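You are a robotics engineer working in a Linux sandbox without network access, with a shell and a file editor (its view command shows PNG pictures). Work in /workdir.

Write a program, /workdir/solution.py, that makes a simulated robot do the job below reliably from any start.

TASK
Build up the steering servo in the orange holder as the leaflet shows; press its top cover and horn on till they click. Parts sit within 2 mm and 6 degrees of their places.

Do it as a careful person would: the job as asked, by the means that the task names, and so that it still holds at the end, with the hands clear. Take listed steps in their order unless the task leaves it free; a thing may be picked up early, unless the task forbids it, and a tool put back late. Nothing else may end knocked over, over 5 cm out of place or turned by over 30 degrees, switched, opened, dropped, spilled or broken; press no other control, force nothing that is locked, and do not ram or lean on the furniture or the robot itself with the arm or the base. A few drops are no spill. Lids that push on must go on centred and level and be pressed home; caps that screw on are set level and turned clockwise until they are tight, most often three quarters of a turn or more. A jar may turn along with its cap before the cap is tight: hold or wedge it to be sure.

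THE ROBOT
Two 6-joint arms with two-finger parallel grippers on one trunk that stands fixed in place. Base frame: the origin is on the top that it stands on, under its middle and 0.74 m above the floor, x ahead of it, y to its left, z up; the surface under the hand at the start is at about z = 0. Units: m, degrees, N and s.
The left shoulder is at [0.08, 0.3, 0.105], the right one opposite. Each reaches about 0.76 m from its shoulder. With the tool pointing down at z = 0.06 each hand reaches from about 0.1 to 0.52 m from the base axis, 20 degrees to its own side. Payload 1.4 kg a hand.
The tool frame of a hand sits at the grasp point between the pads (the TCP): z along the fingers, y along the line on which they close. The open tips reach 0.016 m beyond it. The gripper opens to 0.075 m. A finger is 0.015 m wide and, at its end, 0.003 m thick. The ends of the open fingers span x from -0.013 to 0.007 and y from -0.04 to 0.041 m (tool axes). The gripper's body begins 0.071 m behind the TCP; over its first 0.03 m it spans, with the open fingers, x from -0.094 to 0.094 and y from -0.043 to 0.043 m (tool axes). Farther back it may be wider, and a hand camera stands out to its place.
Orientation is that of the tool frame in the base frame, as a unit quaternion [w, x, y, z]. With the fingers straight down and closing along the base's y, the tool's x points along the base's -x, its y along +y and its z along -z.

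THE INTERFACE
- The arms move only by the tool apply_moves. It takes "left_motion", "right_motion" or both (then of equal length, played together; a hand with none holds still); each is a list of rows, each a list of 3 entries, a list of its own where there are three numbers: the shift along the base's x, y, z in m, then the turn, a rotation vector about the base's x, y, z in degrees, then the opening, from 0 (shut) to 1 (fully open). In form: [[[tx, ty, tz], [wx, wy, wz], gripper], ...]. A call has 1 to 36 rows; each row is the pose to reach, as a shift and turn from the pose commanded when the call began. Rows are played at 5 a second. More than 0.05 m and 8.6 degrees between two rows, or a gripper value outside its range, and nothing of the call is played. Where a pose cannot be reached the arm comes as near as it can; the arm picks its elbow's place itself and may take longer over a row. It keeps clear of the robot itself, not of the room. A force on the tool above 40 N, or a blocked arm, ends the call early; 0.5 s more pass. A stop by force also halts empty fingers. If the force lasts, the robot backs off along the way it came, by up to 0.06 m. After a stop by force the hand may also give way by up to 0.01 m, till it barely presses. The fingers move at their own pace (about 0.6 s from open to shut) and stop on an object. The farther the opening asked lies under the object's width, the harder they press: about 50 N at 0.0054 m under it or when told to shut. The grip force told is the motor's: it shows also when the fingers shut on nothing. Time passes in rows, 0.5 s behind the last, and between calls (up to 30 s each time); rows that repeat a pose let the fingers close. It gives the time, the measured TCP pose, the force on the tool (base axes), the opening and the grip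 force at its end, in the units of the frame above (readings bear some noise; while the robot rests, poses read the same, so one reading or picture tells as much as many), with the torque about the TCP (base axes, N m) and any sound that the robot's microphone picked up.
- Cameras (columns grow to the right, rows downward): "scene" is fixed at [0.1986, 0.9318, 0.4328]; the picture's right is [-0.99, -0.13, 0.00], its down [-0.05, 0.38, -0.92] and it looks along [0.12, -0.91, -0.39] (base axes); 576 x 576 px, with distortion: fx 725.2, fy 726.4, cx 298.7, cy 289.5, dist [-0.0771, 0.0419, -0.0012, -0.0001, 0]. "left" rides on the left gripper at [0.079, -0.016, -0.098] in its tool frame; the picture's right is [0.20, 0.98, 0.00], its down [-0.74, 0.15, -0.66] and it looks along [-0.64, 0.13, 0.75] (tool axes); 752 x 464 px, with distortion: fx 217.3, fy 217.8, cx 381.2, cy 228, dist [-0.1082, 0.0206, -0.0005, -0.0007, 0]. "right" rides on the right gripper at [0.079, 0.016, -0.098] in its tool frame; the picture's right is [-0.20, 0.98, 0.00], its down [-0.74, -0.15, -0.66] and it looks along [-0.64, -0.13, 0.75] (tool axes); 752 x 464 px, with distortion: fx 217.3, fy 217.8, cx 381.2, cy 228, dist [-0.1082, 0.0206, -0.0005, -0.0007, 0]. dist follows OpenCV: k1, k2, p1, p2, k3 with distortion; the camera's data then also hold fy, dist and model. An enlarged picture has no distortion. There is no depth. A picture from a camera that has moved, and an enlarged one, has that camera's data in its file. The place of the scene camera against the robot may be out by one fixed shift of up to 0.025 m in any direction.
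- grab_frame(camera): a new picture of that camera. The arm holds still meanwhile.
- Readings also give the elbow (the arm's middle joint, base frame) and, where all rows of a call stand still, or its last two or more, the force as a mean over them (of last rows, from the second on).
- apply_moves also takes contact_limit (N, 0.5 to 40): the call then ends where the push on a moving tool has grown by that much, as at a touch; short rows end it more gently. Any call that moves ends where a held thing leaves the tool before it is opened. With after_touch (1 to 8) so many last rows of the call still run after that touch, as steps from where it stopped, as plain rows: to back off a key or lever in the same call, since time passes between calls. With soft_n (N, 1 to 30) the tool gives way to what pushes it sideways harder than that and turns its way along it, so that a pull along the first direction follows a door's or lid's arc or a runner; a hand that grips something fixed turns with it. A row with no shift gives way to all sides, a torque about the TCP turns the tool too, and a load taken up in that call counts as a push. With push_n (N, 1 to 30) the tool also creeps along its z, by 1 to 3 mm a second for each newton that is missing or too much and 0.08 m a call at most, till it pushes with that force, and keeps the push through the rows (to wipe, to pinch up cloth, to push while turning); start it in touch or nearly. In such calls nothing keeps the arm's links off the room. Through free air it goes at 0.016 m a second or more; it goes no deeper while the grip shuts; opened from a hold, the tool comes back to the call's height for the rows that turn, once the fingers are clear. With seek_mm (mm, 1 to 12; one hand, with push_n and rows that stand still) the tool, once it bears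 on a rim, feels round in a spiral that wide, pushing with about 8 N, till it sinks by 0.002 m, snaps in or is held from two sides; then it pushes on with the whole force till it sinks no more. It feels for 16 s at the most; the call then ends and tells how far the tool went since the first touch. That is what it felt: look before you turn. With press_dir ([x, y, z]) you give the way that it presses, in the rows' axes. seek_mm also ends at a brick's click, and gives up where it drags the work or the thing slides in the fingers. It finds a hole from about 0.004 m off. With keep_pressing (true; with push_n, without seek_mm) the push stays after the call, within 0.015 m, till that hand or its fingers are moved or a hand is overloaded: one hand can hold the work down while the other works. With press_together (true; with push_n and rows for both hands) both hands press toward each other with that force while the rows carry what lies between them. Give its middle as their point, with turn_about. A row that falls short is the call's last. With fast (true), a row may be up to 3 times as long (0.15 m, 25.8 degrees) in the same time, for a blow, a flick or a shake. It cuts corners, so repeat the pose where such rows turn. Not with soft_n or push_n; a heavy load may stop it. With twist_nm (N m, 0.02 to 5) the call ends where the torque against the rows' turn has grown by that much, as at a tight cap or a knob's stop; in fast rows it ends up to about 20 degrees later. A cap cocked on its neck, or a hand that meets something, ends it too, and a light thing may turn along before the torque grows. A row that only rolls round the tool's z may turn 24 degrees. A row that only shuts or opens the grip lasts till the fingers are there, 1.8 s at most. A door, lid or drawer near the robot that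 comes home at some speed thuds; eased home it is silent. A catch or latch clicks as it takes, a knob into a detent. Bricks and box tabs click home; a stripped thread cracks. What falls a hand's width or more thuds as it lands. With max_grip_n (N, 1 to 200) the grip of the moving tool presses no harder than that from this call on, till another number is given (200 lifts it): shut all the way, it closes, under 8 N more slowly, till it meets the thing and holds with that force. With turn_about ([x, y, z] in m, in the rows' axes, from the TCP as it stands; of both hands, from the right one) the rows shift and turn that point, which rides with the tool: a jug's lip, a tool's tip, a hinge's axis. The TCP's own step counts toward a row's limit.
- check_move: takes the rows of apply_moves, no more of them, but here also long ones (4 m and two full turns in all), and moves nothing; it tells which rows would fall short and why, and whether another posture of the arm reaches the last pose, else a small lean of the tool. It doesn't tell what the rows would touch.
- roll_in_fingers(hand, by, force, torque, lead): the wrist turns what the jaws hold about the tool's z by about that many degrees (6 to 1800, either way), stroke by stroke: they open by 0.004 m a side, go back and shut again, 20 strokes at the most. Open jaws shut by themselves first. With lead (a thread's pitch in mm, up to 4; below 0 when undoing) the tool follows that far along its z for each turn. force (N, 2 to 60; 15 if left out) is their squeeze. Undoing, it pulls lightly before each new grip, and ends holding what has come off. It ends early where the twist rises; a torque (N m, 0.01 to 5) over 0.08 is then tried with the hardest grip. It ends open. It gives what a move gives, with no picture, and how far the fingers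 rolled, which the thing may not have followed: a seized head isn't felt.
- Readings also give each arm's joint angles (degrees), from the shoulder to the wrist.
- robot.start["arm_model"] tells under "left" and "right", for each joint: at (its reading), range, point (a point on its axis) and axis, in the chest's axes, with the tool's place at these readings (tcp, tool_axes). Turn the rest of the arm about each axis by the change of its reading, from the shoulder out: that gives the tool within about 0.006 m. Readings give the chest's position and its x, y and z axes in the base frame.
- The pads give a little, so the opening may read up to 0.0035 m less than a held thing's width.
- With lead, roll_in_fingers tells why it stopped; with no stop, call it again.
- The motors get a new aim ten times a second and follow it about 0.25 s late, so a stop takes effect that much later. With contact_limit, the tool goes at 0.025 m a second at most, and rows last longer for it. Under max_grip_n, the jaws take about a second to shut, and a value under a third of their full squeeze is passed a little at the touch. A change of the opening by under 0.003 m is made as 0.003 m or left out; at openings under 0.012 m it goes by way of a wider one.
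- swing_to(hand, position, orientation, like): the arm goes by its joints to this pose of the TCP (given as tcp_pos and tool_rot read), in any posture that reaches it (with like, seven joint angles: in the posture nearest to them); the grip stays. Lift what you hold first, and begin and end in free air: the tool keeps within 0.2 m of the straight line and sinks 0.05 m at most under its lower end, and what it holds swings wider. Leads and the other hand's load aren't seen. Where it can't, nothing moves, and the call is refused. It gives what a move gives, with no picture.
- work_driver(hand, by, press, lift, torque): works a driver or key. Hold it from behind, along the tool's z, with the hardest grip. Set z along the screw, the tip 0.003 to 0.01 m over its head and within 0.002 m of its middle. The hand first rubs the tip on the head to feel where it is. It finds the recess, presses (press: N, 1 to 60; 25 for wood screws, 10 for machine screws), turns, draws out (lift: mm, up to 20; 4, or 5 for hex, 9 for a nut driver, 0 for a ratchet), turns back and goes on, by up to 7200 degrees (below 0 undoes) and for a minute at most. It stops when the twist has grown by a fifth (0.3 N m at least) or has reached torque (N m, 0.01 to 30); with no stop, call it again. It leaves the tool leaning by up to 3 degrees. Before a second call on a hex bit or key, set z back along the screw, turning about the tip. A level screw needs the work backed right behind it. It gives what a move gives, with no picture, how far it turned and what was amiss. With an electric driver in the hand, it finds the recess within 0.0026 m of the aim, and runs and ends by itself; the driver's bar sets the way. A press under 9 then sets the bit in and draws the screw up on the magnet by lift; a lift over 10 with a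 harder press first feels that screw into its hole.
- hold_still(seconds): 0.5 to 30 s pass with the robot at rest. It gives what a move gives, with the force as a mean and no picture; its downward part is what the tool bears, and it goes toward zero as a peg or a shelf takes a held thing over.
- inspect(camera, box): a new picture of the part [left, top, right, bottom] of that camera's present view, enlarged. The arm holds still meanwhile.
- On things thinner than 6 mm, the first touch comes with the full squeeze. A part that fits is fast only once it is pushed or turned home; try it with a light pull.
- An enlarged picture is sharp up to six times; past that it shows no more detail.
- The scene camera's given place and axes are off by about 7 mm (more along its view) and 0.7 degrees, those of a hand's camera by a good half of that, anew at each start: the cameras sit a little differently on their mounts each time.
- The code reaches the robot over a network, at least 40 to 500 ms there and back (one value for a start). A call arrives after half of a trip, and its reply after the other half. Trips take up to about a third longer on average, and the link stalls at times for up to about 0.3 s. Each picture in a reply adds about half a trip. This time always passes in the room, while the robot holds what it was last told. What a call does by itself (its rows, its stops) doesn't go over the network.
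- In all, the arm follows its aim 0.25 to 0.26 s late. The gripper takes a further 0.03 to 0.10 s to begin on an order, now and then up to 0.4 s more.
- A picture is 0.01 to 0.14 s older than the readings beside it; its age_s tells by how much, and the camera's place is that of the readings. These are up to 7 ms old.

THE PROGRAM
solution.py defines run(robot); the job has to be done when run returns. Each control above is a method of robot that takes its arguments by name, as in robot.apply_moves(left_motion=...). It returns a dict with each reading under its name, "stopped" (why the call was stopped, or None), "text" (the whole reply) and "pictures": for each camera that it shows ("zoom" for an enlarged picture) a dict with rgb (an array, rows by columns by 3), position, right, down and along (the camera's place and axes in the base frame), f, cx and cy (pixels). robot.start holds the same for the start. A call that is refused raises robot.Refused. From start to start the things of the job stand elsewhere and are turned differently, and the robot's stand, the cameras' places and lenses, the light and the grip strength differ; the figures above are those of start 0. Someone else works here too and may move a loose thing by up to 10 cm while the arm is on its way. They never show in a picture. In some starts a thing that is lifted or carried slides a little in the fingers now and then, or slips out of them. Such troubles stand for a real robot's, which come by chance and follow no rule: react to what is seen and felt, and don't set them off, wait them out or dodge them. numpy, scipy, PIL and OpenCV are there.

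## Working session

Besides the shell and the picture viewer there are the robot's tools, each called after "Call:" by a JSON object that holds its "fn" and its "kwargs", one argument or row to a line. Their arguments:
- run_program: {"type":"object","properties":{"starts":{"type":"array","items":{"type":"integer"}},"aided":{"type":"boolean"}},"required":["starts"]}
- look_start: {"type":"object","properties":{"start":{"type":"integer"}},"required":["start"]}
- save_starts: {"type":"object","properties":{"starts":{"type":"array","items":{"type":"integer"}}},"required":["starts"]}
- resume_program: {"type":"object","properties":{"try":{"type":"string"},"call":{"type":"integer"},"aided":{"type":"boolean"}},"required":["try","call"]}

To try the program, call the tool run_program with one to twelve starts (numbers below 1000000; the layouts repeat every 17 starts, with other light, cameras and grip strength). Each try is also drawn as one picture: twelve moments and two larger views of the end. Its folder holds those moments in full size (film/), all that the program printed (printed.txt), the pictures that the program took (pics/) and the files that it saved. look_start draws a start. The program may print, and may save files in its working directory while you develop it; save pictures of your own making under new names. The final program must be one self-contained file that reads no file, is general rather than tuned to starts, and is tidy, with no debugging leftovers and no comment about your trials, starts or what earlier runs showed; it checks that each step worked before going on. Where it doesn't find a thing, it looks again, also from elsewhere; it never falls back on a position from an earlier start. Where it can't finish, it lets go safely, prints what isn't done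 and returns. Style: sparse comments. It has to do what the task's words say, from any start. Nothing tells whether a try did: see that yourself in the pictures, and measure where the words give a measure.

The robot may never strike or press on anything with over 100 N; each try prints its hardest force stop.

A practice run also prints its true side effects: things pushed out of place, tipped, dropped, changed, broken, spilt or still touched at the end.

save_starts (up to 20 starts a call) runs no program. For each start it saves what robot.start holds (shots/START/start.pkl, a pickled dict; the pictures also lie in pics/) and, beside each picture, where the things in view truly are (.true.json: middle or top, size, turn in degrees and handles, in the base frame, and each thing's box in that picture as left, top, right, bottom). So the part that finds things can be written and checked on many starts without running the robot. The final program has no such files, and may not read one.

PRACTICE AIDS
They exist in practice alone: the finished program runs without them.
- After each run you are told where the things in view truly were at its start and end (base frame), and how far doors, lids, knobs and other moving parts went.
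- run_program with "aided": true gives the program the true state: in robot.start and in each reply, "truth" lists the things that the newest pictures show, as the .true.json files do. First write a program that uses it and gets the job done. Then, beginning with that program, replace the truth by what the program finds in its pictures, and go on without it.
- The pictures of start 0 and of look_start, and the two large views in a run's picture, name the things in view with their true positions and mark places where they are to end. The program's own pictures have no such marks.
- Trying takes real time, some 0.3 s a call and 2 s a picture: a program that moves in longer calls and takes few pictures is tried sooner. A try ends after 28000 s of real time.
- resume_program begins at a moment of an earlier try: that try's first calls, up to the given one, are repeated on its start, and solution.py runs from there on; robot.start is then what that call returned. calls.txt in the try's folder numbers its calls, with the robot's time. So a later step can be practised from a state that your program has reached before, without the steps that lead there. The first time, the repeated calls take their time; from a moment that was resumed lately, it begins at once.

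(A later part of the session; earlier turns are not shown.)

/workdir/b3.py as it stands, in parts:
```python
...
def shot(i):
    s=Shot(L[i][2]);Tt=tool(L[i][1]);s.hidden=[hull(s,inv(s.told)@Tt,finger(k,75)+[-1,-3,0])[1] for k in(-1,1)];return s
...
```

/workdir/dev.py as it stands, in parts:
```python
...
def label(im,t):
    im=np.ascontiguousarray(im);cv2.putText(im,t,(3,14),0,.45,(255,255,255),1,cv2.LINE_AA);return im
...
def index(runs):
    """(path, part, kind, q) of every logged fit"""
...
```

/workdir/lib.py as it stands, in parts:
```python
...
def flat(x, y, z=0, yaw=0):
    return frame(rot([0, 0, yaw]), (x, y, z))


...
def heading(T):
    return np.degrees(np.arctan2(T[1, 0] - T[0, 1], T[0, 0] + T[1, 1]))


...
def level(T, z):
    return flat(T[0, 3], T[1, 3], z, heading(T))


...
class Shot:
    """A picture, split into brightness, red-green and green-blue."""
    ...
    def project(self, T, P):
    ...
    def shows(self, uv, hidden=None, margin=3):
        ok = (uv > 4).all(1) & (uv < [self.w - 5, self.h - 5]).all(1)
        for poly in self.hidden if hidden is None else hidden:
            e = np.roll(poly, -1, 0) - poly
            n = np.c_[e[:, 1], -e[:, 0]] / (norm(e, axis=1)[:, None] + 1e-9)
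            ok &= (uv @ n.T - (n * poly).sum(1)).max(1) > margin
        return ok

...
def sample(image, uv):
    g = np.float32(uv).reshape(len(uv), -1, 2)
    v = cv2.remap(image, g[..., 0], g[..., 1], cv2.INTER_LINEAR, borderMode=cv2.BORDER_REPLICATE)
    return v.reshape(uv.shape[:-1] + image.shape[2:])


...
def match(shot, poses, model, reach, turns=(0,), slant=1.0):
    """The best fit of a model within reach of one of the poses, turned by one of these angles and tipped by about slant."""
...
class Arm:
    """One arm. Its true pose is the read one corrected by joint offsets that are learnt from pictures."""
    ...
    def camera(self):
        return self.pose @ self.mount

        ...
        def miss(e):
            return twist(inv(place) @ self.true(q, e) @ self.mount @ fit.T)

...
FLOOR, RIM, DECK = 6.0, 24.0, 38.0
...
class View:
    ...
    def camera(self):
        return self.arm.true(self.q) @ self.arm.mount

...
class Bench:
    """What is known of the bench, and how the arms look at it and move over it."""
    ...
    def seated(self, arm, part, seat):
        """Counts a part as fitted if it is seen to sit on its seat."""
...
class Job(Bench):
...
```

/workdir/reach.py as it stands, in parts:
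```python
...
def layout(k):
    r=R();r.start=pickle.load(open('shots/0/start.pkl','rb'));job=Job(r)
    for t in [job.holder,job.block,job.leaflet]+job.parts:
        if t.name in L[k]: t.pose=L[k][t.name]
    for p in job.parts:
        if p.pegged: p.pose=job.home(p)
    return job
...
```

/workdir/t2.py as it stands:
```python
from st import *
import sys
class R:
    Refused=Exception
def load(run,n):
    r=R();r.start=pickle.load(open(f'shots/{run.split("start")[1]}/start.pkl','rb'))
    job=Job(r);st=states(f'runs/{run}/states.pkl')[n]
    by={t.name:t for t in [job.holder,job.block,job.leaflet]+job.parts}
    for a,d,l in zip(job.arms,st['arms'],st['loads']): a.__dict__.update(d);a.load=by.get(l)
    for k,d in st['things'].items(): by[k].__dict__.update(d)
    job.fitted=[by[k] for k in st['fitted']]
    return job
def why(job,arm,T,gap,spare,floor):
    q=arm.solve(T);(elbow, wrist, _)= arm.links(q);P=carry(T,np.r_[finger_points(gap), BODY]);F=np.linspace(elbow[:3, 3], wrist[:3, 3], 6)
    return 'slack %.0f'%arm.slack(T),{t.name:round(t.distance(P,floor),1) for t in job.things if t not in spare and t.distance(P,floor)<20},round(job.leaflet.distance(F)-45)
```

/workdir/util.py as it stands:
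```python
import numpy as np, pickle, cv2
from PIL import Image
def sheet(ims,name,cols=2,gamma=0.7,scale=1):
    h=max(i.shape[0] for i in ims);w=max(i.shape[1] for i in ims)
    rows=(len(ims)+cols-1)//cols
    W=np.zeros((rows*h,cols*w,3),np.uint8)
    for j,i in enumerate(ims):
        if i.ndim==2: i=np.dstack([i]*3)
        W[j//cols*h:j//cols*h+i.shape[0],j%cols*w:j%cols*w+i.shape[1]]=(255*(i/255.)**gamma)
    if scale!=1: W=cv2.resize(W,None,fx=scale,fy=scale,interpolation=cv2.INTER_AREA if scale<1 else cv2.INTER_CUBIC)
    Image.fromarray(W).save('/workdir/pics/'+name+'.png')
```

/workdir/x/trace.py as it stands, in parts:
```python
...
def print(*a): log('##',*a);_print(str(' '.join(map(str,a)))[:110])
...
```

```bash
cd /workdir && cat src/b_vis.py
```

```text
# ---------------------------------------------------------------- fitting outlines to pictures

class Shot:
    """A picture, split into brightness, red-green and green-blue."""

    def __init__(self, pic):
        self.rgb = pic['rgb']
        self.h, self.w = self.rgb.shape[:2]
        self.f = np.array([pic['f'], pic.get('fy', pic['f'])])
        self.c = np.array([pic['cx'], pic['cy']])
        self.dist = pic.get('dist')
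        self.told = frame(np.array([pic['right'], pic['down'], pic['along']]).T, np.array(pic['position']) * 1e3)
        r, g, b = cv2.split(cv2.GaussianBlur(self.rgb.astype(np.float32), (0, 0), 0.7))
        s = r + g + b + 30
        self.ch = np.dstack([np.log(s), (r - g) / s, (g - b) / s])
        self.hidden = []

    def shrunk(self, k):
        small = copy.copy(self)
        small.rgb = cv2.resize(self.rgb, None, fx=k, fy=k, interpolation=cv2.INTER_AREA)
        small.h, small.w = small.rgb.shape[:2]
        small.f, small.c, small.hidden = self.f * k, (self.c + 0.5) * k - 0.5, [poly * k for poly in self.hidden]
        small.ch = cv2.resize(self.ch, None, fx=k, fy=k, interpolation=cv2.INTER_AREA)
        return small

    def project(self, T, P):
        C = carry(T, P)
        x = C[..., :2] / np.maximum(C[..., 2:], 1.0)
        if self.dist is not None:
            k1, k2, p1, p2, _ = self.dist
            r2 = np.minimum((x * x).sum(-1, keepdims=True), 6)
            x = x * (1 + k1 * r2 + k2 * r2 * r2) + 2 * x[..., :1] * x[..., 1:] * [p1, p2] + (r2 + 2 * x * x) * [p2, p1]
        return x * self.f + self.c

    def ground(self, camera, uv, z):
        """Where the rays through these pixels meet the level z."""
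        x = (np.reshape(uv, (-1, 2)) - self.c) / self.f
        if self.dist is not None:
            seen = x.copy()
            for _ in range(12):
                r2 = np.minimum((x * x).sum(-1, keepdims=True), 6)
                x = seen / (1 + self.dist[0] * r2 + self.dist[1] * r2 * r2)
        d = np.c_[x, np.ones(len(x))] @ camera[:3, :3].T
        return camera[:3, 3] + d * (z - camera[2, 3]) / np.minimum(d[:, 2:], -1e-3)

    def hull(self, T, P):
        uv = self.project(T, P)
        i = cv2.convexHull(np.clip(uv, -2e4, 2e4).astype(np.float32), returnPoints=False).ravel()
        return i, uv[i]

    def shows(self, uv, hidden=None, margin=3):
        ok = (uv > 4).all(1) & (uv < [self.w - 5, self.h - 5]).all(1)
        for poly in self.hidden if hidden is None else hidden:
            e = np.roll(poly, -1, 0) - poly
            n = np.c_[e[:, 1], -e[:, 0]] / (norm(e, axis=1)[:, None] + 1e-9)
            ok &= (uv @ n.T - (n * poly).sum(1)).max(1) > margin
        return ok

    def colours(self):
        """Maps of the plain colours, judged against the green mat; 0.5 where the view is blocked."""
        rgb = cv2.GaussianBlur(self.rgb.astype(np.float32), (0, 0), 0.8) + 1
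        r, g, b = cv2.split(rgb)
        green = (g > 1.12 * r) & (g > b) & (g > 25)
        mat = np.median(rgb[green] if green.mean() > 0.02 else rgb.reshape(-1, 3), 0)
        h, s, v = cv2.split(cv2.cvtColor(rgb * np.float32([0.77, 1, 0.84] / mat), cv2.COLOR_RGB2HSV))
        mat = (h > 95) & (h < 175) & (s > 0.1) & (s < 0.42)
        maps = dict(mat=mat, other=~mat, pale=~mat & (s < 0.22) & (v > 1.3), grey=~mat & (s < 0.3) & (v > 0.6),
                    dark=~mat & (v < 0.7) & (s < 0.45), red=((h < 14) | (h > 340)) & (s > 0.45),
                    orange=(h > 14) & (h < 34) & (s > 0.55), brass=(h > 34) & (h < 60) & (s > 0.5),
                    green=(h > 110) & (h < 165) & (s > 0.42), blue=(h > 195) & (h < 245) & (s > 0.45))
        blocked = np.ones((self.h, self.w), np.uint8)
        blocked[1:-1, 1:-1] = 0
        for poly in self.hidden:
            cv2.fillConvexPoly(blocked, np.int32(np.clip(poly, -2e4, 2e4)), 1)
        return {name: np.where(blocked, 0.5, m).astype(np.float32) for name, m in maps.items()}


def sample(image, uv):
    g = np.float32(uv).reshape(len(uv), -1, 2)
    v = cv2.remap(image, g[..., 0], g[..., 1], cv2.INTER_LINEAR, borderMode=cv2.BORDER_REPLICATE)
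    return v.reshape(uv.shape[:-1] + image.shape[2:])


class Piece:
    """A convex solid, a mark on the top (face 1) or underside (face -1), or a toothed loop. A model lists them from the top down.

    cue weighs the picture's channels so that their sum is higher inside the outline than outside.
    The sides of a glossy box lose their colour when they are seen nearly edge on.
    """

    def __init__(self, P, cue=None, name='', either=False, face=0, loop=False, glossy=False, weight=1.0, above=-1e3):
        self.P, self.cue, self.name, self.above = np.asarray(P, float), cue, name, above
        self.either, self.face, self.loop, self.glossy, self.weight = either, face, loop, glossy, weight

    def but(self, **changes):
        other = copy.copy(self)
        vars(other).update(changes)
        return other


def middle(model):
    return np.mean([piece.P.mean(0) for piece in model if piece.cue], 0)


def outline(shot, T, model, step=5):
    """Points and outward normals along the visible outlines of a model."""
    hidden, edges, eye = list(shot.hidden), [], inv(T)[:3, 3]
    for piece in model if eye[2] > 0 else model[::-1]:
        i, cover = shot.hull(T, piece.P)
        if len(i) < 3 or piece.face and piece.face * (eye[2] - piece.P[0, 2]) < 0.15 * norm(eye):
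            continue
        if piece.cue is not None:
            P = piece.P if piece.loop else piece.P[i]
            poly = shot.project(T, P)
            e = np.roll(poly, -1, 0) - poly
            length = norm(e, axis=1)
            run = np.r_[0, np.cumsum(length)]
            if piece.loop:
                s = run[:-1] + length / 2
            else:
                n = int(np.clip(run[-1] / step, 12, 500))
                s = (np.arange(n) + 0.5) * run[-1] / n
            j = np.searchsorted(run, s) - 1
            t = ((s - run[j]) / length[j])[:, None]
            X = P[j] * (1 - t) + np.roll(P, -1, 0)[j] * t
            uv, N = shot.project(T, X), np.c_[e[j, 1], -e[j, 0]] / length[j, None]
            ok = shot.shows(uv, hidden) & (X[:, 2] > piece.above)
            if piece.glossy:
                slant = (eye - X) * np.sign(X) / norm(eye - X, axis=1)[:, None]
                ok &= ~((np.abs(X) > piece.P.max(0) - 1.2) & (slant > 0.005) & (slant < 0.2))[:, :2].any(1)
            if ok.any():
                edges.append(dict(piece=piece, X=X[ok], uv=uv[ok], N=N[ok]))
        if not piece.face:
            hidden.append(cover)
    return edges


def seek_edges(shot, T, model, reach):
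    edges = outline(shot, T, model)
    across, off = np.arange(-reach - 3, reach + 4), np.arange(-reach, reach + 1)
    for edge in edges:
        piece, N = edge['piece'], edge['N']
        along = np.arange(-1, 2) if piece.loop else np.arange(-2, 3)
        grid = (edge['uv'][:, None, None] + (N[:, ::-1] * [-1, 1])[:, None, None] * along[:, None, None]
                + N[:, None, None] * across[:, None])
        profile = sample(shot.ch, grid).mean(1) @ np.float32(piece.cue)
        d = -gaussian_filter1d(profile, 1.0, axis=1, order=1)[:, 2:-2]
        d = np.abs(d) if piece.either else d
        mid = d[:, 1:-1]
        peak = (mid >= d[:, :-2]) & (mid > d[:, 2:]) & (mid > 0)
        score = np.sqrt(mid * peak) * np.exp(-0.5 * (off / (0.8 * reach)) ** 2)
        j, rows = score.argmax(1), np.arange(len(d))
        a, b, c = d[rows, j], d[rows, j + 1], d[rows, j + 2]
        edge['off'] = off[j] + np.clip(0.5 * (a - c) / np.minimum(a - 2 * b + c, -1e-9), -0.5, 0.5)
        edge['w'] = np.clip((b - 0.008) / 0.03, 0, 1) * peak[rows, j] * piece.weight
    return edges


class Fit:
    """The pose T of a model before the camera, pulled onto the picture's edges."""

    def __init__(self, shot, T, model, sigma, reaches=(12, 8, 5, 3, 2), prior=None):
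        prior = T if prior is None else prior
        stiff = np.array(sigma, float) ** -2
        self.shot, self.T, self.quality, self.count, self.merit, self.share = shot, T, 0.0, 0, 0.0, {}
        for reach in reaches:
            edges = seek_edges(shot, T, model, reach)
            if not edges:
                return
            X, N, uv, off, strength = (np.concatenate([e[k] for e in edges]) for k in ('X', 'N', 'uv', 'off', 'w'))
            J = np.array([((shot.project(nudge(T, d), X) - uv) * N).sum(1) for d in np.eye(6) * 0.01]).T / 0.01
            drift, x = twist(inv(prior) @ T), np.zeros(6)
            for c in np.geomspace(reach, max(reach / 4, 0.7), 6):
                w = strength / (1 + ((off - J @ x) / c) ** 2) ** 2 / (2 * c) ** 2
                H = J.T @ (J * w[:, None]) + np.diag(stiff)
                x = np.linalg.solve(H, J.T @ (w * off) - drift * stiff)
            T = nudge(T, x)
        good = (np.abs(off - J @ x) < 1.2) & (strength > 0.1)
        names = np.array([e['piece'].name for e in edges for _ in e['X']])
        weights = np.array([e['piece'].weight for e in edges for _ in e['X']])
        self.T, self.cov, self.quality, self.count = T, inv(H), np.average(good, weights=weights), good.sum()
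        self.merit = good @ weights * self.quality
        self.share = {name: good[names == name].mean() for name in set(names.tolist())}


def slide(shot, poses, model, reach, steps=14):
    """Each pose shifted across the picture, by up to reach pixels, to where it fits best, with its score."""
    k = max(1.0, reach / steps)
    blurred = cv2.GaussianBlur(shot.ch, (0, 0), 0.7 * k)
    gx, gy = (cv2.Sobel(blurred, cv2.CV_32F, *a) * k / 8 for a in ((1, 0), (0, 1)))
    s = np.arange(-reach, reach + 0.1, k)
    shifts = np.stack(np.meshgrid(s, s), -1).reshape(-1, 2)
    slopes = {p.cue: np.dstack([gx @ np.float32(p.cue), gy @ np.float32(p.cue)]) for p in model if p.cue}
    slid = []
    for T in poses:
        total, n = np.zeros(len(shifts)), 15.0
        for edge in outline(shot, T, model, 4 * k):
            piece, N = edge['piece'], np.float32(edge['N'])
            g = sample(slopes[piece.cue], np.float32(edge['uv'])[:, None] + np.float32(shifts))
            d = -g[..., 0] * N[:, :1] - g[..., 1] * N[:, 1:]
            d = (np.abs(d) if piece.either else d) - 0.5 * np.abs(g[..., 0] * N[:, 1:] - g[..., 1] * N[:, :1])
            total += np.tanh(np.maximum(d, 0) / 0.05).sum(0) * piece.weight
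            n += len(N) * piece.weight
        j = total.argmax()
        depth = carry(T, middle(model))[2]
        slid.append((total[j] / n, shifted(T, np.r_[shifts[j] / shot.f * depth, 0])))
    return slid


def foremost(slid, n):
    return [T for _, T in sorted(slid, key=lambda s: -s[0])[:n]]


def match(shot, poses, model, reach, turns=(0,), slant=1.0):
    """The best fit of a model within reach of one of the poses, turned by one of these angles and tipped by about slant."""
    if reach >= 10 and any(piece.loop for piece in model):
        toothless = [p.but(P=p.P * [0.97, 0.97, 1], loop=False) if p.loop else p for p in model]
        T = match(shot, poses, toothless, reach, (0,), slant).T
        poses, reach = [shifted(T, carry(T, middle(model)) * d) for d in (0, -0.025, 0.025, -0.05, 0.05)], 3
    ray = carry(poses[0], middle(model))
    depths = (0, -0.04, 0.04, -0.08, 0.08)[:1 if reach < 10 else 3 if slant < 2 else 5]
    tries = [shifted(T, ray * d) @ flat(0, 0, 0, a) for T in poses for a in turns for d in depths]
    pixels = reach * shot.f[0] / ray[2]
    first = int(np.clip(pixels / 7, 3, 12))
    sigma = (reach, reach, reach, slant, slant, 6)
    fits = [Fit(shot, T, model, sigma, sorted({first, (first + 3) // 2, 3}, reverse=True) + [2, 2])
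            for T in foremost(slide(shot, tries, model, pixels), 4 if len(poses) == 1 else 8)]
    return max(fits, key=lambda f: f.count * f.quality)
```

```bash
cd /workdir && cat > solution.py <<'EOF'
def run(robot):
    seen = {}
    for c in ('scene', 'left', 'right'):
        r = robot.grab_frame(camera=c)
        t = r.get('truth')
        print(c, [(x['name'], x.get('centre')) for x in (t if isinstance(t, list) else t.get('things', t)) if 'seal' in str(x)])
    print(robot.start['left_tcp_pos'])
EOF
python3 - <<'EOF'
from dev import *
fs=sorted(glob.glob('runs/049_start145/pics/*_left.png'),key=lambda f:int(f.split('/')[-1].split('_')[0]))
fs=[f for f in fs if 320<int(f.split('/')[-1].split('_')[0])<560]
print([f.split('/')[-1][:-9] for f in fs])
sheet([label(np.array(Image.open(f).convert('RGB')),f.split('/')[-1]) for f in fs[:6]],'a',2,.7)
EOF
```

```text
['329', '346', '390', '468', '470', '472', '474', '476', '493', '510', '550']
```

Call:
{"fn": "resume_program", "kwargs": {
  "try": "049_start145",
  "call": 291,
  "aided": true
}}

```text
start 145: the program ran to its end; ended at 340 s after 3 calls; force stops 0; side effects: none; picture: runs/050_start145/film.png
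truly, at the start (base frame, m): servo case middle [0.201, 0.176, 0.03], turned -179.0 degrees; servo gear middle [0.502, 0.33, 0.024], turned -154.0 degrees; servo gear middle [0.596, 0.375, 0.025], turned -154.0 degrees; servo gear middle [0.618, 0.328, 0.025], turned -154.0 degrees; output gear middle [0.549, 0.352, 0.034], turned -154.0 degrees; ball bearing middle [0.571, 0.305, 0.023], turned -154.0 degrees; dust seal middle [0.525, 0.283, 0.022], turned -154.0 degrees; servo top cover middle [0.254, -0.1, 0.015], turned 72.0 degrees; servo horn middle [0.35, 0.073, 0.006], turned 66.0 degrees; notebook middle [0.262, -0.368, 0.007], turned -143.0 degrees; leaflet middle [0.635, 0.088, 0.133], turned -132.0 degrees
truly, at the end (base frame, m): servo case middle [0.389, 0.17, 0.036], turned -135.0 degrees; output gear middle [0.378, 0.159, 0.071], turned -116.0 degrees; servo top cover middle [0.389, 0.17, 0.059], turned -135.0 degrees; servo horn middle [0.35, 0.073, 0.006], turned 66.0 degrees; notebook middle [0.262, -0.368, 0.007], turned -143.0 degrees; peg block middle [0.56, 0.329, 0.013], turned -154.0 degrees; leaflet middle [0.635, 0.088, 0.133], turned -132.0 degrees
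scene [('dust seal', [0.664, 0.676, 0.008])]
left [('dust seal', [0.664, 0.676, 0.008])]
right []
[0.418, 0.2209, 0.1308]
```

View /workdir/pics/a.png

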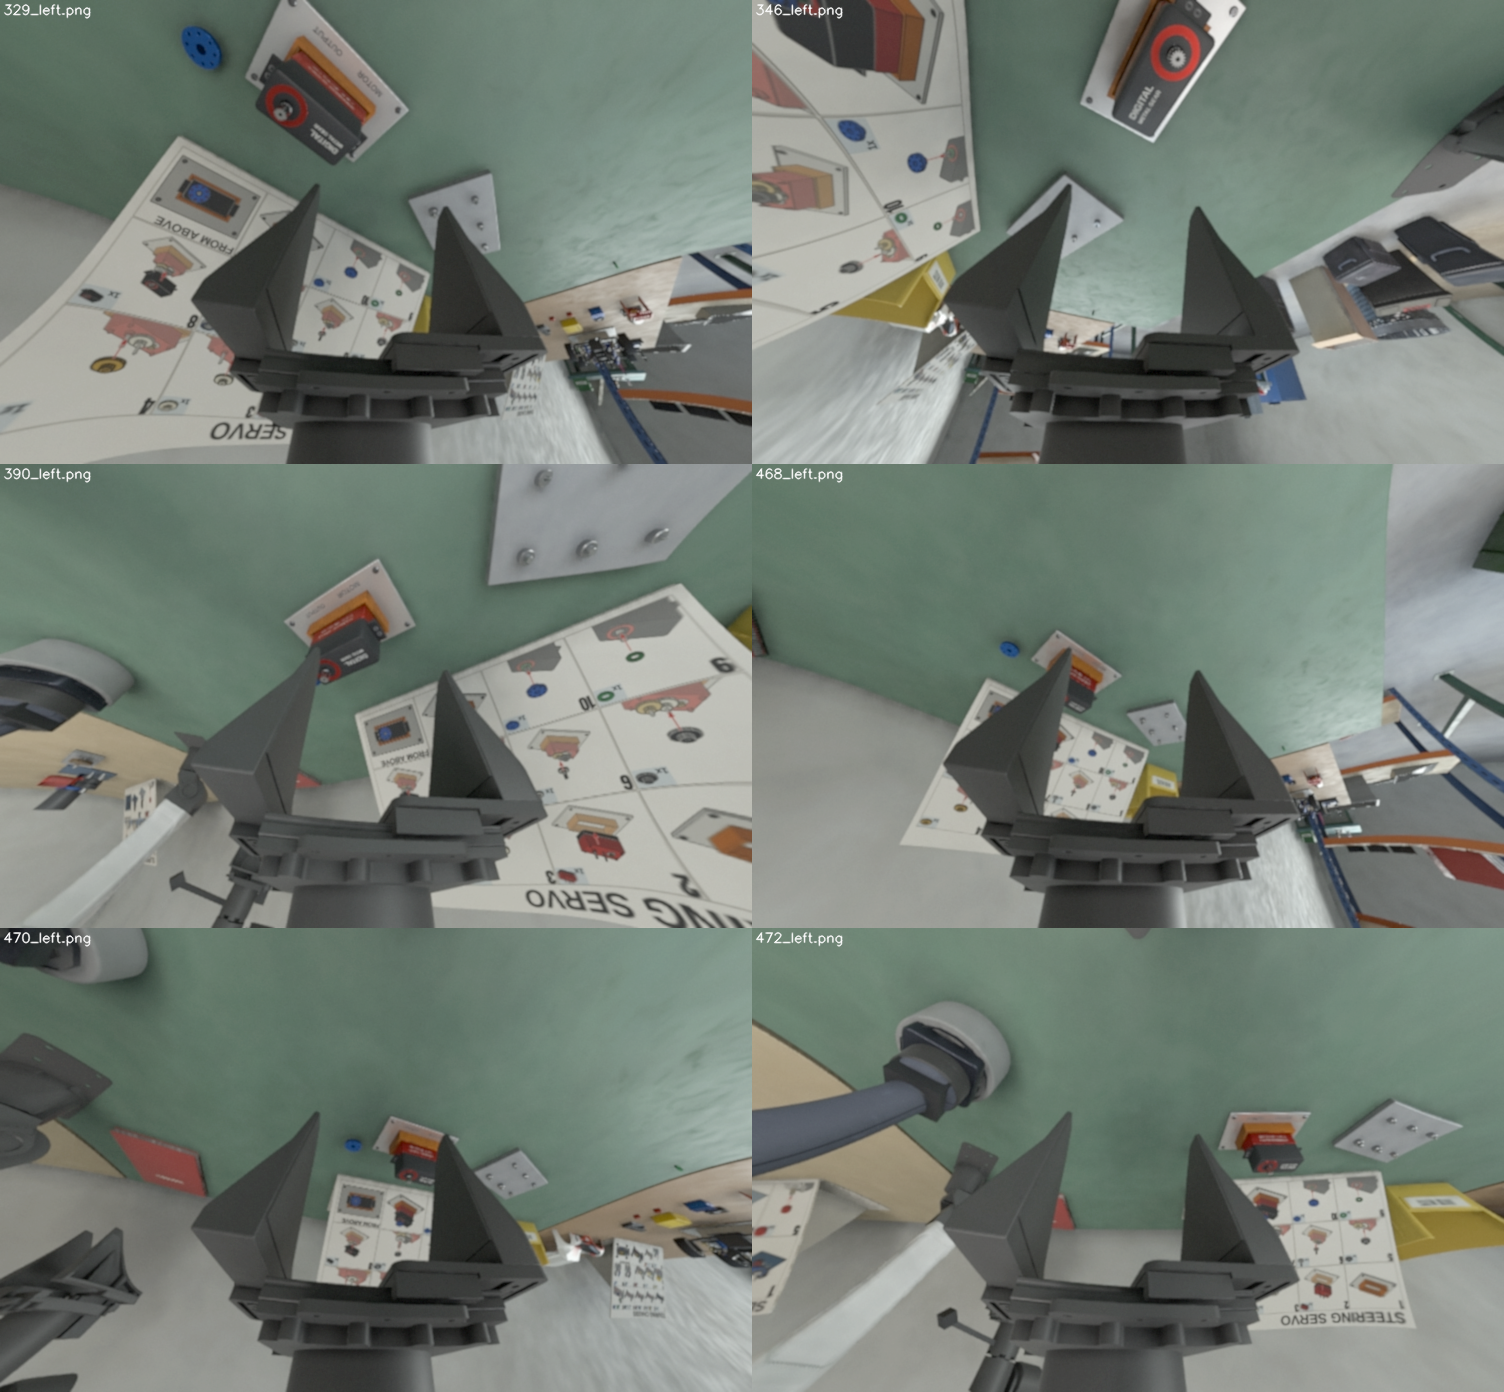

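```bash
cd /workdir && cp final_v5.py solution.py; for d in $(ls runs | cut -d_ -f1 | uniq); do n=$(ls runs/${d}_*/log.txt 2>/dev/null | wc -l); m=$(ls runs/${d}_*/f*.pkl 2>/dev/null | wc -l); [ $n -gt 0 ] && echo -n "$d:$n/$m "; done; echo; cat st.py dev.py | head -70; f=$(ls runs/04[01]_*/log.txt | head -1); grep -B3 "    set " $f | head -40
```

```text
017:4/726 018:12/1979 020:1/56 021:12/2745 022:12/146 023:1/68 024:8/685 025:1/154 026:12/1608 027:2/513 028:10/2380 030:1/0 031:1/1 032:1/9 033:10/1699 034:8/2031 035:1/160 036:1/54 037:1/33 038:10/1585 040:1/0 041:10/1594 044:2/318 
from dev import *
import sys
def states(path):
    f=open(path,'rb');out={}
    while True:
        try: k,st=pickle.load(f)
        except EOFError: break
        out[k]=st
    return out
if __name__=='__main__':
    S=states(f'runs/{sys.argv[1]}/states.pkl');i=int(sys.argv[4]) if len(sys.argv)>4 else 0
    calls=open(f'runs/{sys.argv[1]}/calls.txt').read().split('\n')
    for k in range(int(sys.argv[2]),int(sys.argv[3])):
        a=S[k]['arms'][i];print(k,a['read'][:3,3],'aim',a['aim'][:3,3],'rot',rotvec(a['read'][:3,:3]@a['aim'][:3,:3].T),'F',a['force'],'gap %.1f'%a['gap'],a['clicked'])
from lib import *
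from util import *
import json,glob,pickle
np.set_printoptions(precision=2,suppress=True,linewidth=170)
def loadpic(path):
    d=json.load(open(path[:-4]+'.json'));d['rgb']=np.array(Image.open(path).convert('RGB'));return d
def draw(shot,T,model,crop=True,S=1,im=None,gamma=.7):
    if im is None:
        im=(255*(shot.rgb/255.)**gamma).astype(np.uint8)
        im=cv2.resize(im,None,fx=S,fy=S,interpolation=cv2.INTER_CUBIC)
    outs=seek_edges(shot,T,model,3)
    for o in outs:
        for uv,off,w in zip(o['uv'],o['off'],o['w']):
            c=(0,255,255) if abs(off)<1.5 and w>.1 else (255,0,255)
            cv2.circle(im,tuple(np.round(((uv+.5)*S-.5)*16).astype(int).tolist()),12,c,-1,cv2.LINE_AA,4)
    for p in shot.hidden: cv2.polylines(im,[np.int32(np.clip(p*S,-5e3,5e3))],True,(255,255,0))
    if crop and outs:
        uv=np.concatenate([o['uv'] for o in outs])*S;a=np.maximum(uv.min(0)-15*S,0).astype(int);b=(uv.max(0)+15*S).astype(int)
        im=im[a[1]:b[1],a[0]:b[0]]
    return im
def fitsize(im,n):
    s=n/max(im.shape[:2]);return cv2.resize(im,None,fx=s,fy=s,interpolation=cv2.INTER_AREA if s<1 else cv2.INTER_CUBIC)
def label(im,t):
    im=np.ascontiguousarray(im);cv2.putText(im,t,(3,14),0,.45,(255,255,255),1,cv2.LINE_AA);return im
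from scipy.spatial import cKDTree
def bundle(views,mk,dims,free,reaches=(6,4,3,2,2),sig=3,ps=(3,3,3,3,3,3)):
    dims=dict(dims);d0=np.array([dims[k] for k in free]);Ts=[T for s,T in views];T0=list(Ts)
    for reach in reaches:
        n=len(free);Js=[];offs=[];ws=[];names=[]
        M=mk(dims);Ms=[mk({**dims,k:dims[k]+.01}) for k in free]
        for v,(s,_) in enumerate(views):
            T=Ts[v]
            for o in seek_edges(s,T,M,reach):
                k=M.index(o['piece']);P=M[k].P
                if M[k].loop: idx=cKDTree((P+np.roll(P,-1,0))/2).query(o['X'])[1];a,b,t=idx,(idx+1)%len(P),.5
                else:
                    i,_=s.hull(T,P);A=P[i];E=np.roll(A,-1,0)-A
                    tt=np.clip(((o['X'][:,None]-A)*E).sum(2)/((E*E).sum(1)+1e-12),0,1);j=norm(A+E*tt[...,None]-o['X'][:,None],axis=2).argmin(1)
                    a,b,t=i[j],np.roll(i,-1)[j],tt[np.arange(len(j)),j][:,None]
                J=np.zeros((len(o['X']),n+6*len(views)))
                for i,m in enumerate(Ms):
                    D=m[k].P-P;J[:,i]=((s.project(T,o['X']+D[a]*(1-t)+D[b]*t)-o['uv'])*o['N']).sum(1)/.01
                for i,d in enumerate(np.eye(6)*.01): J[:,n+6*v+i]=((s.project(nudge(T,d),o['X'])-o['uv'])*o['N']).sum(1)/.01
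                Js.append(J);offs.append(o['off']);ws.append(o['w']);names+= [o['piece'].name or str(k)]*len(J)
        J=np.concatenate(Js);off=np.concatenate(offs);w0=np.concatenate(ws);x=np.zeros(J.shape[1]);names=np.array(names)
        pr=np.r_[np.full(n,1/sig**2),np.tile(np.array(ps,float)**-2,len(views))];e=np.r_[np.array([dims[k] for k in free])-d0,np.concatenate([twist(inv(a)@b) for a,b in zip(T0,Ts)])]
        for c in np.geomspace(reach,max(reach/4,.6),8):
            w=w0/(1+((off-J@x)/c)**2)**2/c**2;H=J.T@(J*w[:,None])+np.diag(pr);x=np.linalg.solve(H,J.T@(w*off)-pr*e)
        for i,k in enumerate(free): dims[k]+=x[i]
        Ts=[nudge(T,x[n+6*v:n+6*v+6]) for v,T in enumerate(Ts)]
    sd=np.sqrt(np.diag(np.linalg.inv(H)))
    print(' '.join(f'{k}={dims[k]:.2f}({sd[i]:.2f})' for i,k in enumerate(free)))
    r=off-J@x
    print(' '.join(f'{k}:{np.mean((abs(r[names==k])<1.2)&(w0[names==k]>.1)):.2f}/{np.median(abs(r[names==k])):.2f}' for k in np.unique(names)))
    return dims,Ts
def loadfit(path):
```

```bash
cd /workdir && sed -n 70,90p dev.py; cat > fp.py <<'EOF'
from t2 import *
import re,copy,multiprocessing as mp
pat=re.compile(r'  ([lr]) ([a-z ]+) ok \(([-\d.]+),([-\d.]+),([-\d.]+) yaw ([-\d.]+) tilt [-\d.]+\) (f\d+)')
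def cases():
    for lg in sorted(glob.glob('runs/03[348]_*/log.txt')+glob.glob('runs/041_*/log.txt')+glob.glob('runs/028_*/log.txt')):
        L=open(lg).read().split('\n');case=None
        for a,b in zip(L,L[1:]):
            m=pat.match(a)
            if b.startswith('    set ') and m and m[2]==b[8:]:
                seen=flat(*map(float,m.groups()[2:6]))
                if m[2]=='case': case=level(seen,FLOOR)
                if case is not None: yield lg[:-7]+m[7]+'.pkl',m[2],case,seen
def getshot(d):
    s=Shot.__new__(Shot);s.__dict__.update(d['shot']);s.rgb=cv2.imdecode(d['png'],1)
    r,g,b=cv2.split(cv2.GaussianBlur(s.rgb.astype(np.float32),(0,0),.7));t=r+g+b+30;s.ch=np.dstack([np.log(t),(r-g)/t,(g-b)/t]);return s
class A:
    cov=np.diag(Arm.SPREAD**2)*.02;pose=np.eye(4)
    def sees(s,*a): return 1
    def zoom(s,*a): t=copy.copy(s.shot);t.hidden=list(t.hidden);return t
r=R();r.start=pickle.load(open('shots/0/start.pkl','rb'));job=Job(r)
def trial(arm,part,seat):
    got=[];m=Bench.measure
    def meas(*a): f=m(job,*a);got.append(f);return f
    job.measure=meas;case=job.case.pose;ok=job.seated(arm,part,seat);job.case.pose=case;f=got[0]
    if not f: return dict(ok=False)
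    seen=arm.camera@f.T;ray=seen[:3,3]-arm.camera[:3,3];miss,ray=seen[:3,3]-seat[:3,3],ray/norm(ray)
    across=miss-ray*(miss[:2]@ray[:2])/(ray[:2]@ray[:2]+.05)
    uv=f.shot.project(f.T,part.paint[0][0]);v=f.shot.shows(uv)
    return dict(ok=ok,q=f.quality,n=f.count,share=f.share,across=across,miss=miss,ch=np.median(sample(f.shot.ch,uv[None])[0][v],0) if v.any() else np.zeros(3))
def one(c):
    path,name,case,seen=c;d=pickle.load(open(path,'rb'));T=d['T'][0]
    k=[p.name for p in job.parts].index(name)
    if k==0 or 'T' not in d: 
        seat=case
    job.case.pose=case;part=job.parts[k]
    seat=case if k==0 else flat(*job.seat(part)[:3,3],heading(seen)-heading(inv(T)@d['fit']))
    arm=A();arm.shot=getshot(d);arm.camera=seat@inv(T if k else d['fit']);out=[]
    if k: out.append((path,name,True,trial(arm,part,seat)))
    if k<5: nx=job.parts[k+1];out.append((path,nx.name,False,trial(arm,nx,job.seat(nx))))
    return out
if __name__=='__main__':
    C=list(cases());print(len(C))
    with mp.Pool(2) as p: res=sum(p.map(one,C),[])
    pickle.dump(res,open('fp.pkl','wb'))
    for part in job.parts:
        for truth in (True,False):
            X=[x for _,n,t,x in res if n==part.name and t==truth]
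            if not X: continue
            F=[x for x in X if 'q' in x]
            print(part.name,'there' if truth else 'ABSENT',len(X),'fits',len(F),'accepted',sum(x['ok'] for x in X))
            if F:
                rng=lambda v:'%.2f..%.2f'%(np.min(v),np.max(v))
                print('    q',rng([x['q'] for x in F]),'across z',rng([x['across'][2] for x in F]),'miss z',rng([x['miss'][2] for x in F]),'ch',[rng([x['ch'][i] for x in F]) for i in range(3)],{k:rng([x['share'].get(k,1) for x in F]) for k in F[0]['share']})
EOF
time OMP_NUM_THREADS=1 python3 fp.py
```

```text
import re
def index(runs):
    """(path, part, kind, q) of every logged fit"""
    out=[]
    for d in sorted(sum((glob.glob(f'runs/{r}_start*') for r in runs),[])):
        part=None;L=open(d+'/log.txt').read().split('\n')
        for i,l in enumerate(L):
            if l.startswith('== plan'): part=l[8:].split(' (')[0]
            m=re.search(r' f(\d+) q=([\d.]+)',l)
            if not m or l.startswith('  !'): continue
            if l.startswith('    load'): name,kind=part,'held'
            else:
                name=re.match(r'  [lr] (.*?) (ok|NO)',l).group(1);kind='seated' if L[i+1].startswith('    set '+name) else 'free'
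            out.append((f'{d}/f{int(m.group(1)):03d}.pkl',name,kind,float(m.group(2))))
    return out
273
white gear there 43 fits 43 accepted 43
    q 0.77..0.89 across z -1.12..1.64 miss z 0.58..1.60 ch ['5.68..6.31', '-0.03..0.03', '0.00..0.05'] {'teeth': '0.79..0.92', 'bore': '0.29..0.81'}
white gear ABSENT 44 fits 2 accepted 0
    q 0.56..0.56 across z -0.10..2.11 miss z 0.25..1.57 ch ['4.21..4.31', '0.43..0.44', '0.01..0.01'] {'teeth': '0.53..0.54', 'bore': '0.67..0.75'}
brass gear there 42 fits 42 accepted 42
    q 0.67..0.87 across z -0.55..1.52 miss z -0.69..2.04 ch ['4.67..6.08', '0.06..0.15', '0.14..0.25'] {'teeth': '0.76..0.95', 'bore': '0.23..0.76'}
brass gear ABSENT 43 fits 0 accepted 0
black gear there 38 fits 38 accepted 38
    q 0.72..0.92 across z -0.65..1.00 miss z -0.78..1.32 ch ['3.79..5.61', '-0.04..0.01', '-0.05..0.00'] {'teeth': '0.77..0.95', 'bore': '0.44..1.00'}
black gear ABSENT 42 fits 1 accepted 1
    q 0.55..0.55 across z -8.85..-8.85 miss z -6.52..-6.52 ch ['5.79..5.79', '0.01..0.01', '0.02..0.02'] {'teeth': '0.60..0.60', 'bore': '0.40..0.40'}
output gear there 38 fits 38 accepted 38
    q 0.79..0.96 across z -0.45..1.71 miss z -0.28..1.73 ch ['4.82..6.02', '-0.03..0.03', '-0.03..0.03'] {'teeth': '0.76..0.96', 'bore': '0.58..1.00'}
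output gear ABSENT 38 fits 7 accepted 7
    q 0.56..0.65 across z -8.77..-7.93 miss z -5.55..-3.14 ch ['5.00..5.35', '0.07..0.12', '0.21..0.23'] {'teeth': '0.56..0.69'}
ball bearing there 37 fits 37 accepted 37
    q 0.85..0.97 across z -1.27..0.74 miss z -0.29..1.13 ch ['4.64..5.49', '-0.12..-0.05', '-0.25..-0.11'] {'inner': '1.00..1.00', 'race': '0.43..0.88', 'outer': '0.83..1.00'}
ball bearing ABSENT 38 fits 0 accepted 0
dust seal there 31 fits 31 accepted 31
    q 0.62..0.85 across z -1.64..2.17 miss z 1.37..4.71 ch ['4.75..5.46', '-0.29..-0.21', '0.13..0.22'] {'rim': '0.64..0.92', 'lip': '0.00..1.00'}
real	0m12.448s
user	0m21.461s
sys	0m1.650s
```

```bash
cd /workdir && cat > fp2.py <<'EOF'
from fp import *
def free():
    for lg in sorted(glob.glob('runs/03[348]_*/log.txt')+glob.glob('runs/04[14]_*/log.txt')+glob.glob('runs/02[68]_*/log.txt')):
        for a in open(lg):
            m=pat.match(a)
            if m and m[2] not in('holder','peg block'): yield lg[:-7]+m[7]+'.pkl',m[2]
def tint(c):
    d=pickle.load(open(c[0],'rb'));s=getshot(d);part=next(p for p in job.parts if p.name==c[1])
    uv=s.project(d['fit'],part.paint[0][0]);v=s.shows(uv)
    return c,v.sum(),np.median(sample(s.ch,uv[None])[0][v],0) if v.any() else np.full(3,np.nan)
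if __name__=='__main__':
    with mp.Pool(2) as p: res=p.map(tint,list(free()))
    for part in job.parts:
        X=[x for x in res if x[0][1]==part.name];C=np.array([x[2] for x in X]);mid=np.nanmedian(C[:,1:],0);D=norm(C[:,1:]-mid,axis=1)
        print(part.name,len(X),'min pts',min(x[1] for x in X),mid,np.nanpercentile(D,[50,90,99,100]),[(X[i][0][0][5:],C[i].round(2).tolist()) for i in np.argsort(-D)[:2]])
EOF
OMP_NUM_THREADS=1 python3 fp2.py
```

```text
Traceback (most recent call last):
  File "/workdir/fp2.py", line 14, in <module>
    X=[x for x in res if x[0][1]==part.name];C=np.array([x[2] for x in X]);mid=np.nanmedian(C[:,1:],0);D=norm(C[:,1:]-mid,axis=1)
                         ~^^^
TypeError: 'NoneType' object is not subscriptable
```

```bash
cd /workdir && sed -i "s/not in('holder','peg block')/not in('holder','peg block','track')/" fp2.py && OMP_NUM_THREADS=1 python3 fp2.py
```

```text
case 459 min pts 3 [0.49 0.02] [0.02 0.04 0.09 0.24] [('038_start53/f004.pkl', [5.039999961853027, 0.25, 0.009999999776482582]), ('028_start42/f021.pkl', [5.159999847412109, 0.3799999952316284, 0.019999999552965164])]
white gear 307 min pts 10 [0.   0.03] [0.01 0.03 0.04 0.05] [('038_start46/f026.pkl', [5.670000076293945, 0.03999999910593033, 0.05000000074505806]), ('038_start46/f025.pkl', [5.599999904632568, 0.03999999910593033, 0.05000000074505806])]
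brass gear 308 min pts 10 [0.09 0.22] [0.02 0.07 0.31 0.32] [('034_start36/f138.pkl', [4.5, -0.03999999910593033, -0.07000000029802322]), ('034_start36/f139.pkl', [4.599999904632568, -0.03999999910593033, -0.07000000029802322])]
black gear 279 min pts 10 [-0.03 -0.02] [0.02 0.04 0.05 0.06] [('034_start43/f068.pkl', [4.860000133514404, 0.0, 0.029999999329447746]), ('041_start54/f060.pkl', [4.670000076293945, -0.05000000074505806, -0.07000000029802322])]
output gear 248 min pts 10 [-0.01  0.  ] [0.01 0.03 0.05 0.05] [('038_start46/f082.pkl', [5.03000020980835, 0.029999999329447746, 0.019999999552965164]), ('038_start46/f073.pkl', [4.860000133514404, 0.019999999552965164, 0.029999999329447746])]
ball bearing 256 min pts 5 [-0.09 -0.2 ] [0.02 0.11 0.21 0.22] [('034_start43/f095.pkl', [5.570000171661377, -0.009999999776482582, 0.009999999776482582]), ('034_start43/f094.pkl', [5.570000171661377, -0.009999999776482582, 0.0])]
top cover 309 min pts 10 [0.49 0.02] [0.02 0.06 0.17 0.29] [('028_start27/f201.pkl', [5.670000076293945, 0.20000000298023224, 0.019999999552965164]), ('028_start27/f200.pkl', [5.690000057220459, 0.2199999988079071, 0.019999999552965164])]
dust seal 391 min pts 5 [-0.26  0.19] [0.02 0.05 0.08 0.1 ] [('028_start27/f250.pkl', [4.900000095367432, -0.18000000715255737, 0.12999999523162842]), ('038_start44/f158.pkl', [5.059999942779541, -0.18000000715255737, 0.12999999523162842])]
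horn 292 min pts 8 [-0.16 -0.28] [0.02 0.06 0.19 0.23] [('034_start41/f182.pkl', [4.730000019073486, -0.0, -0.11999999731779099]), ('034_start41/f181.pkl', [4.599999904632568, -0.009999999776482582, -0.10999999940395355])]
```

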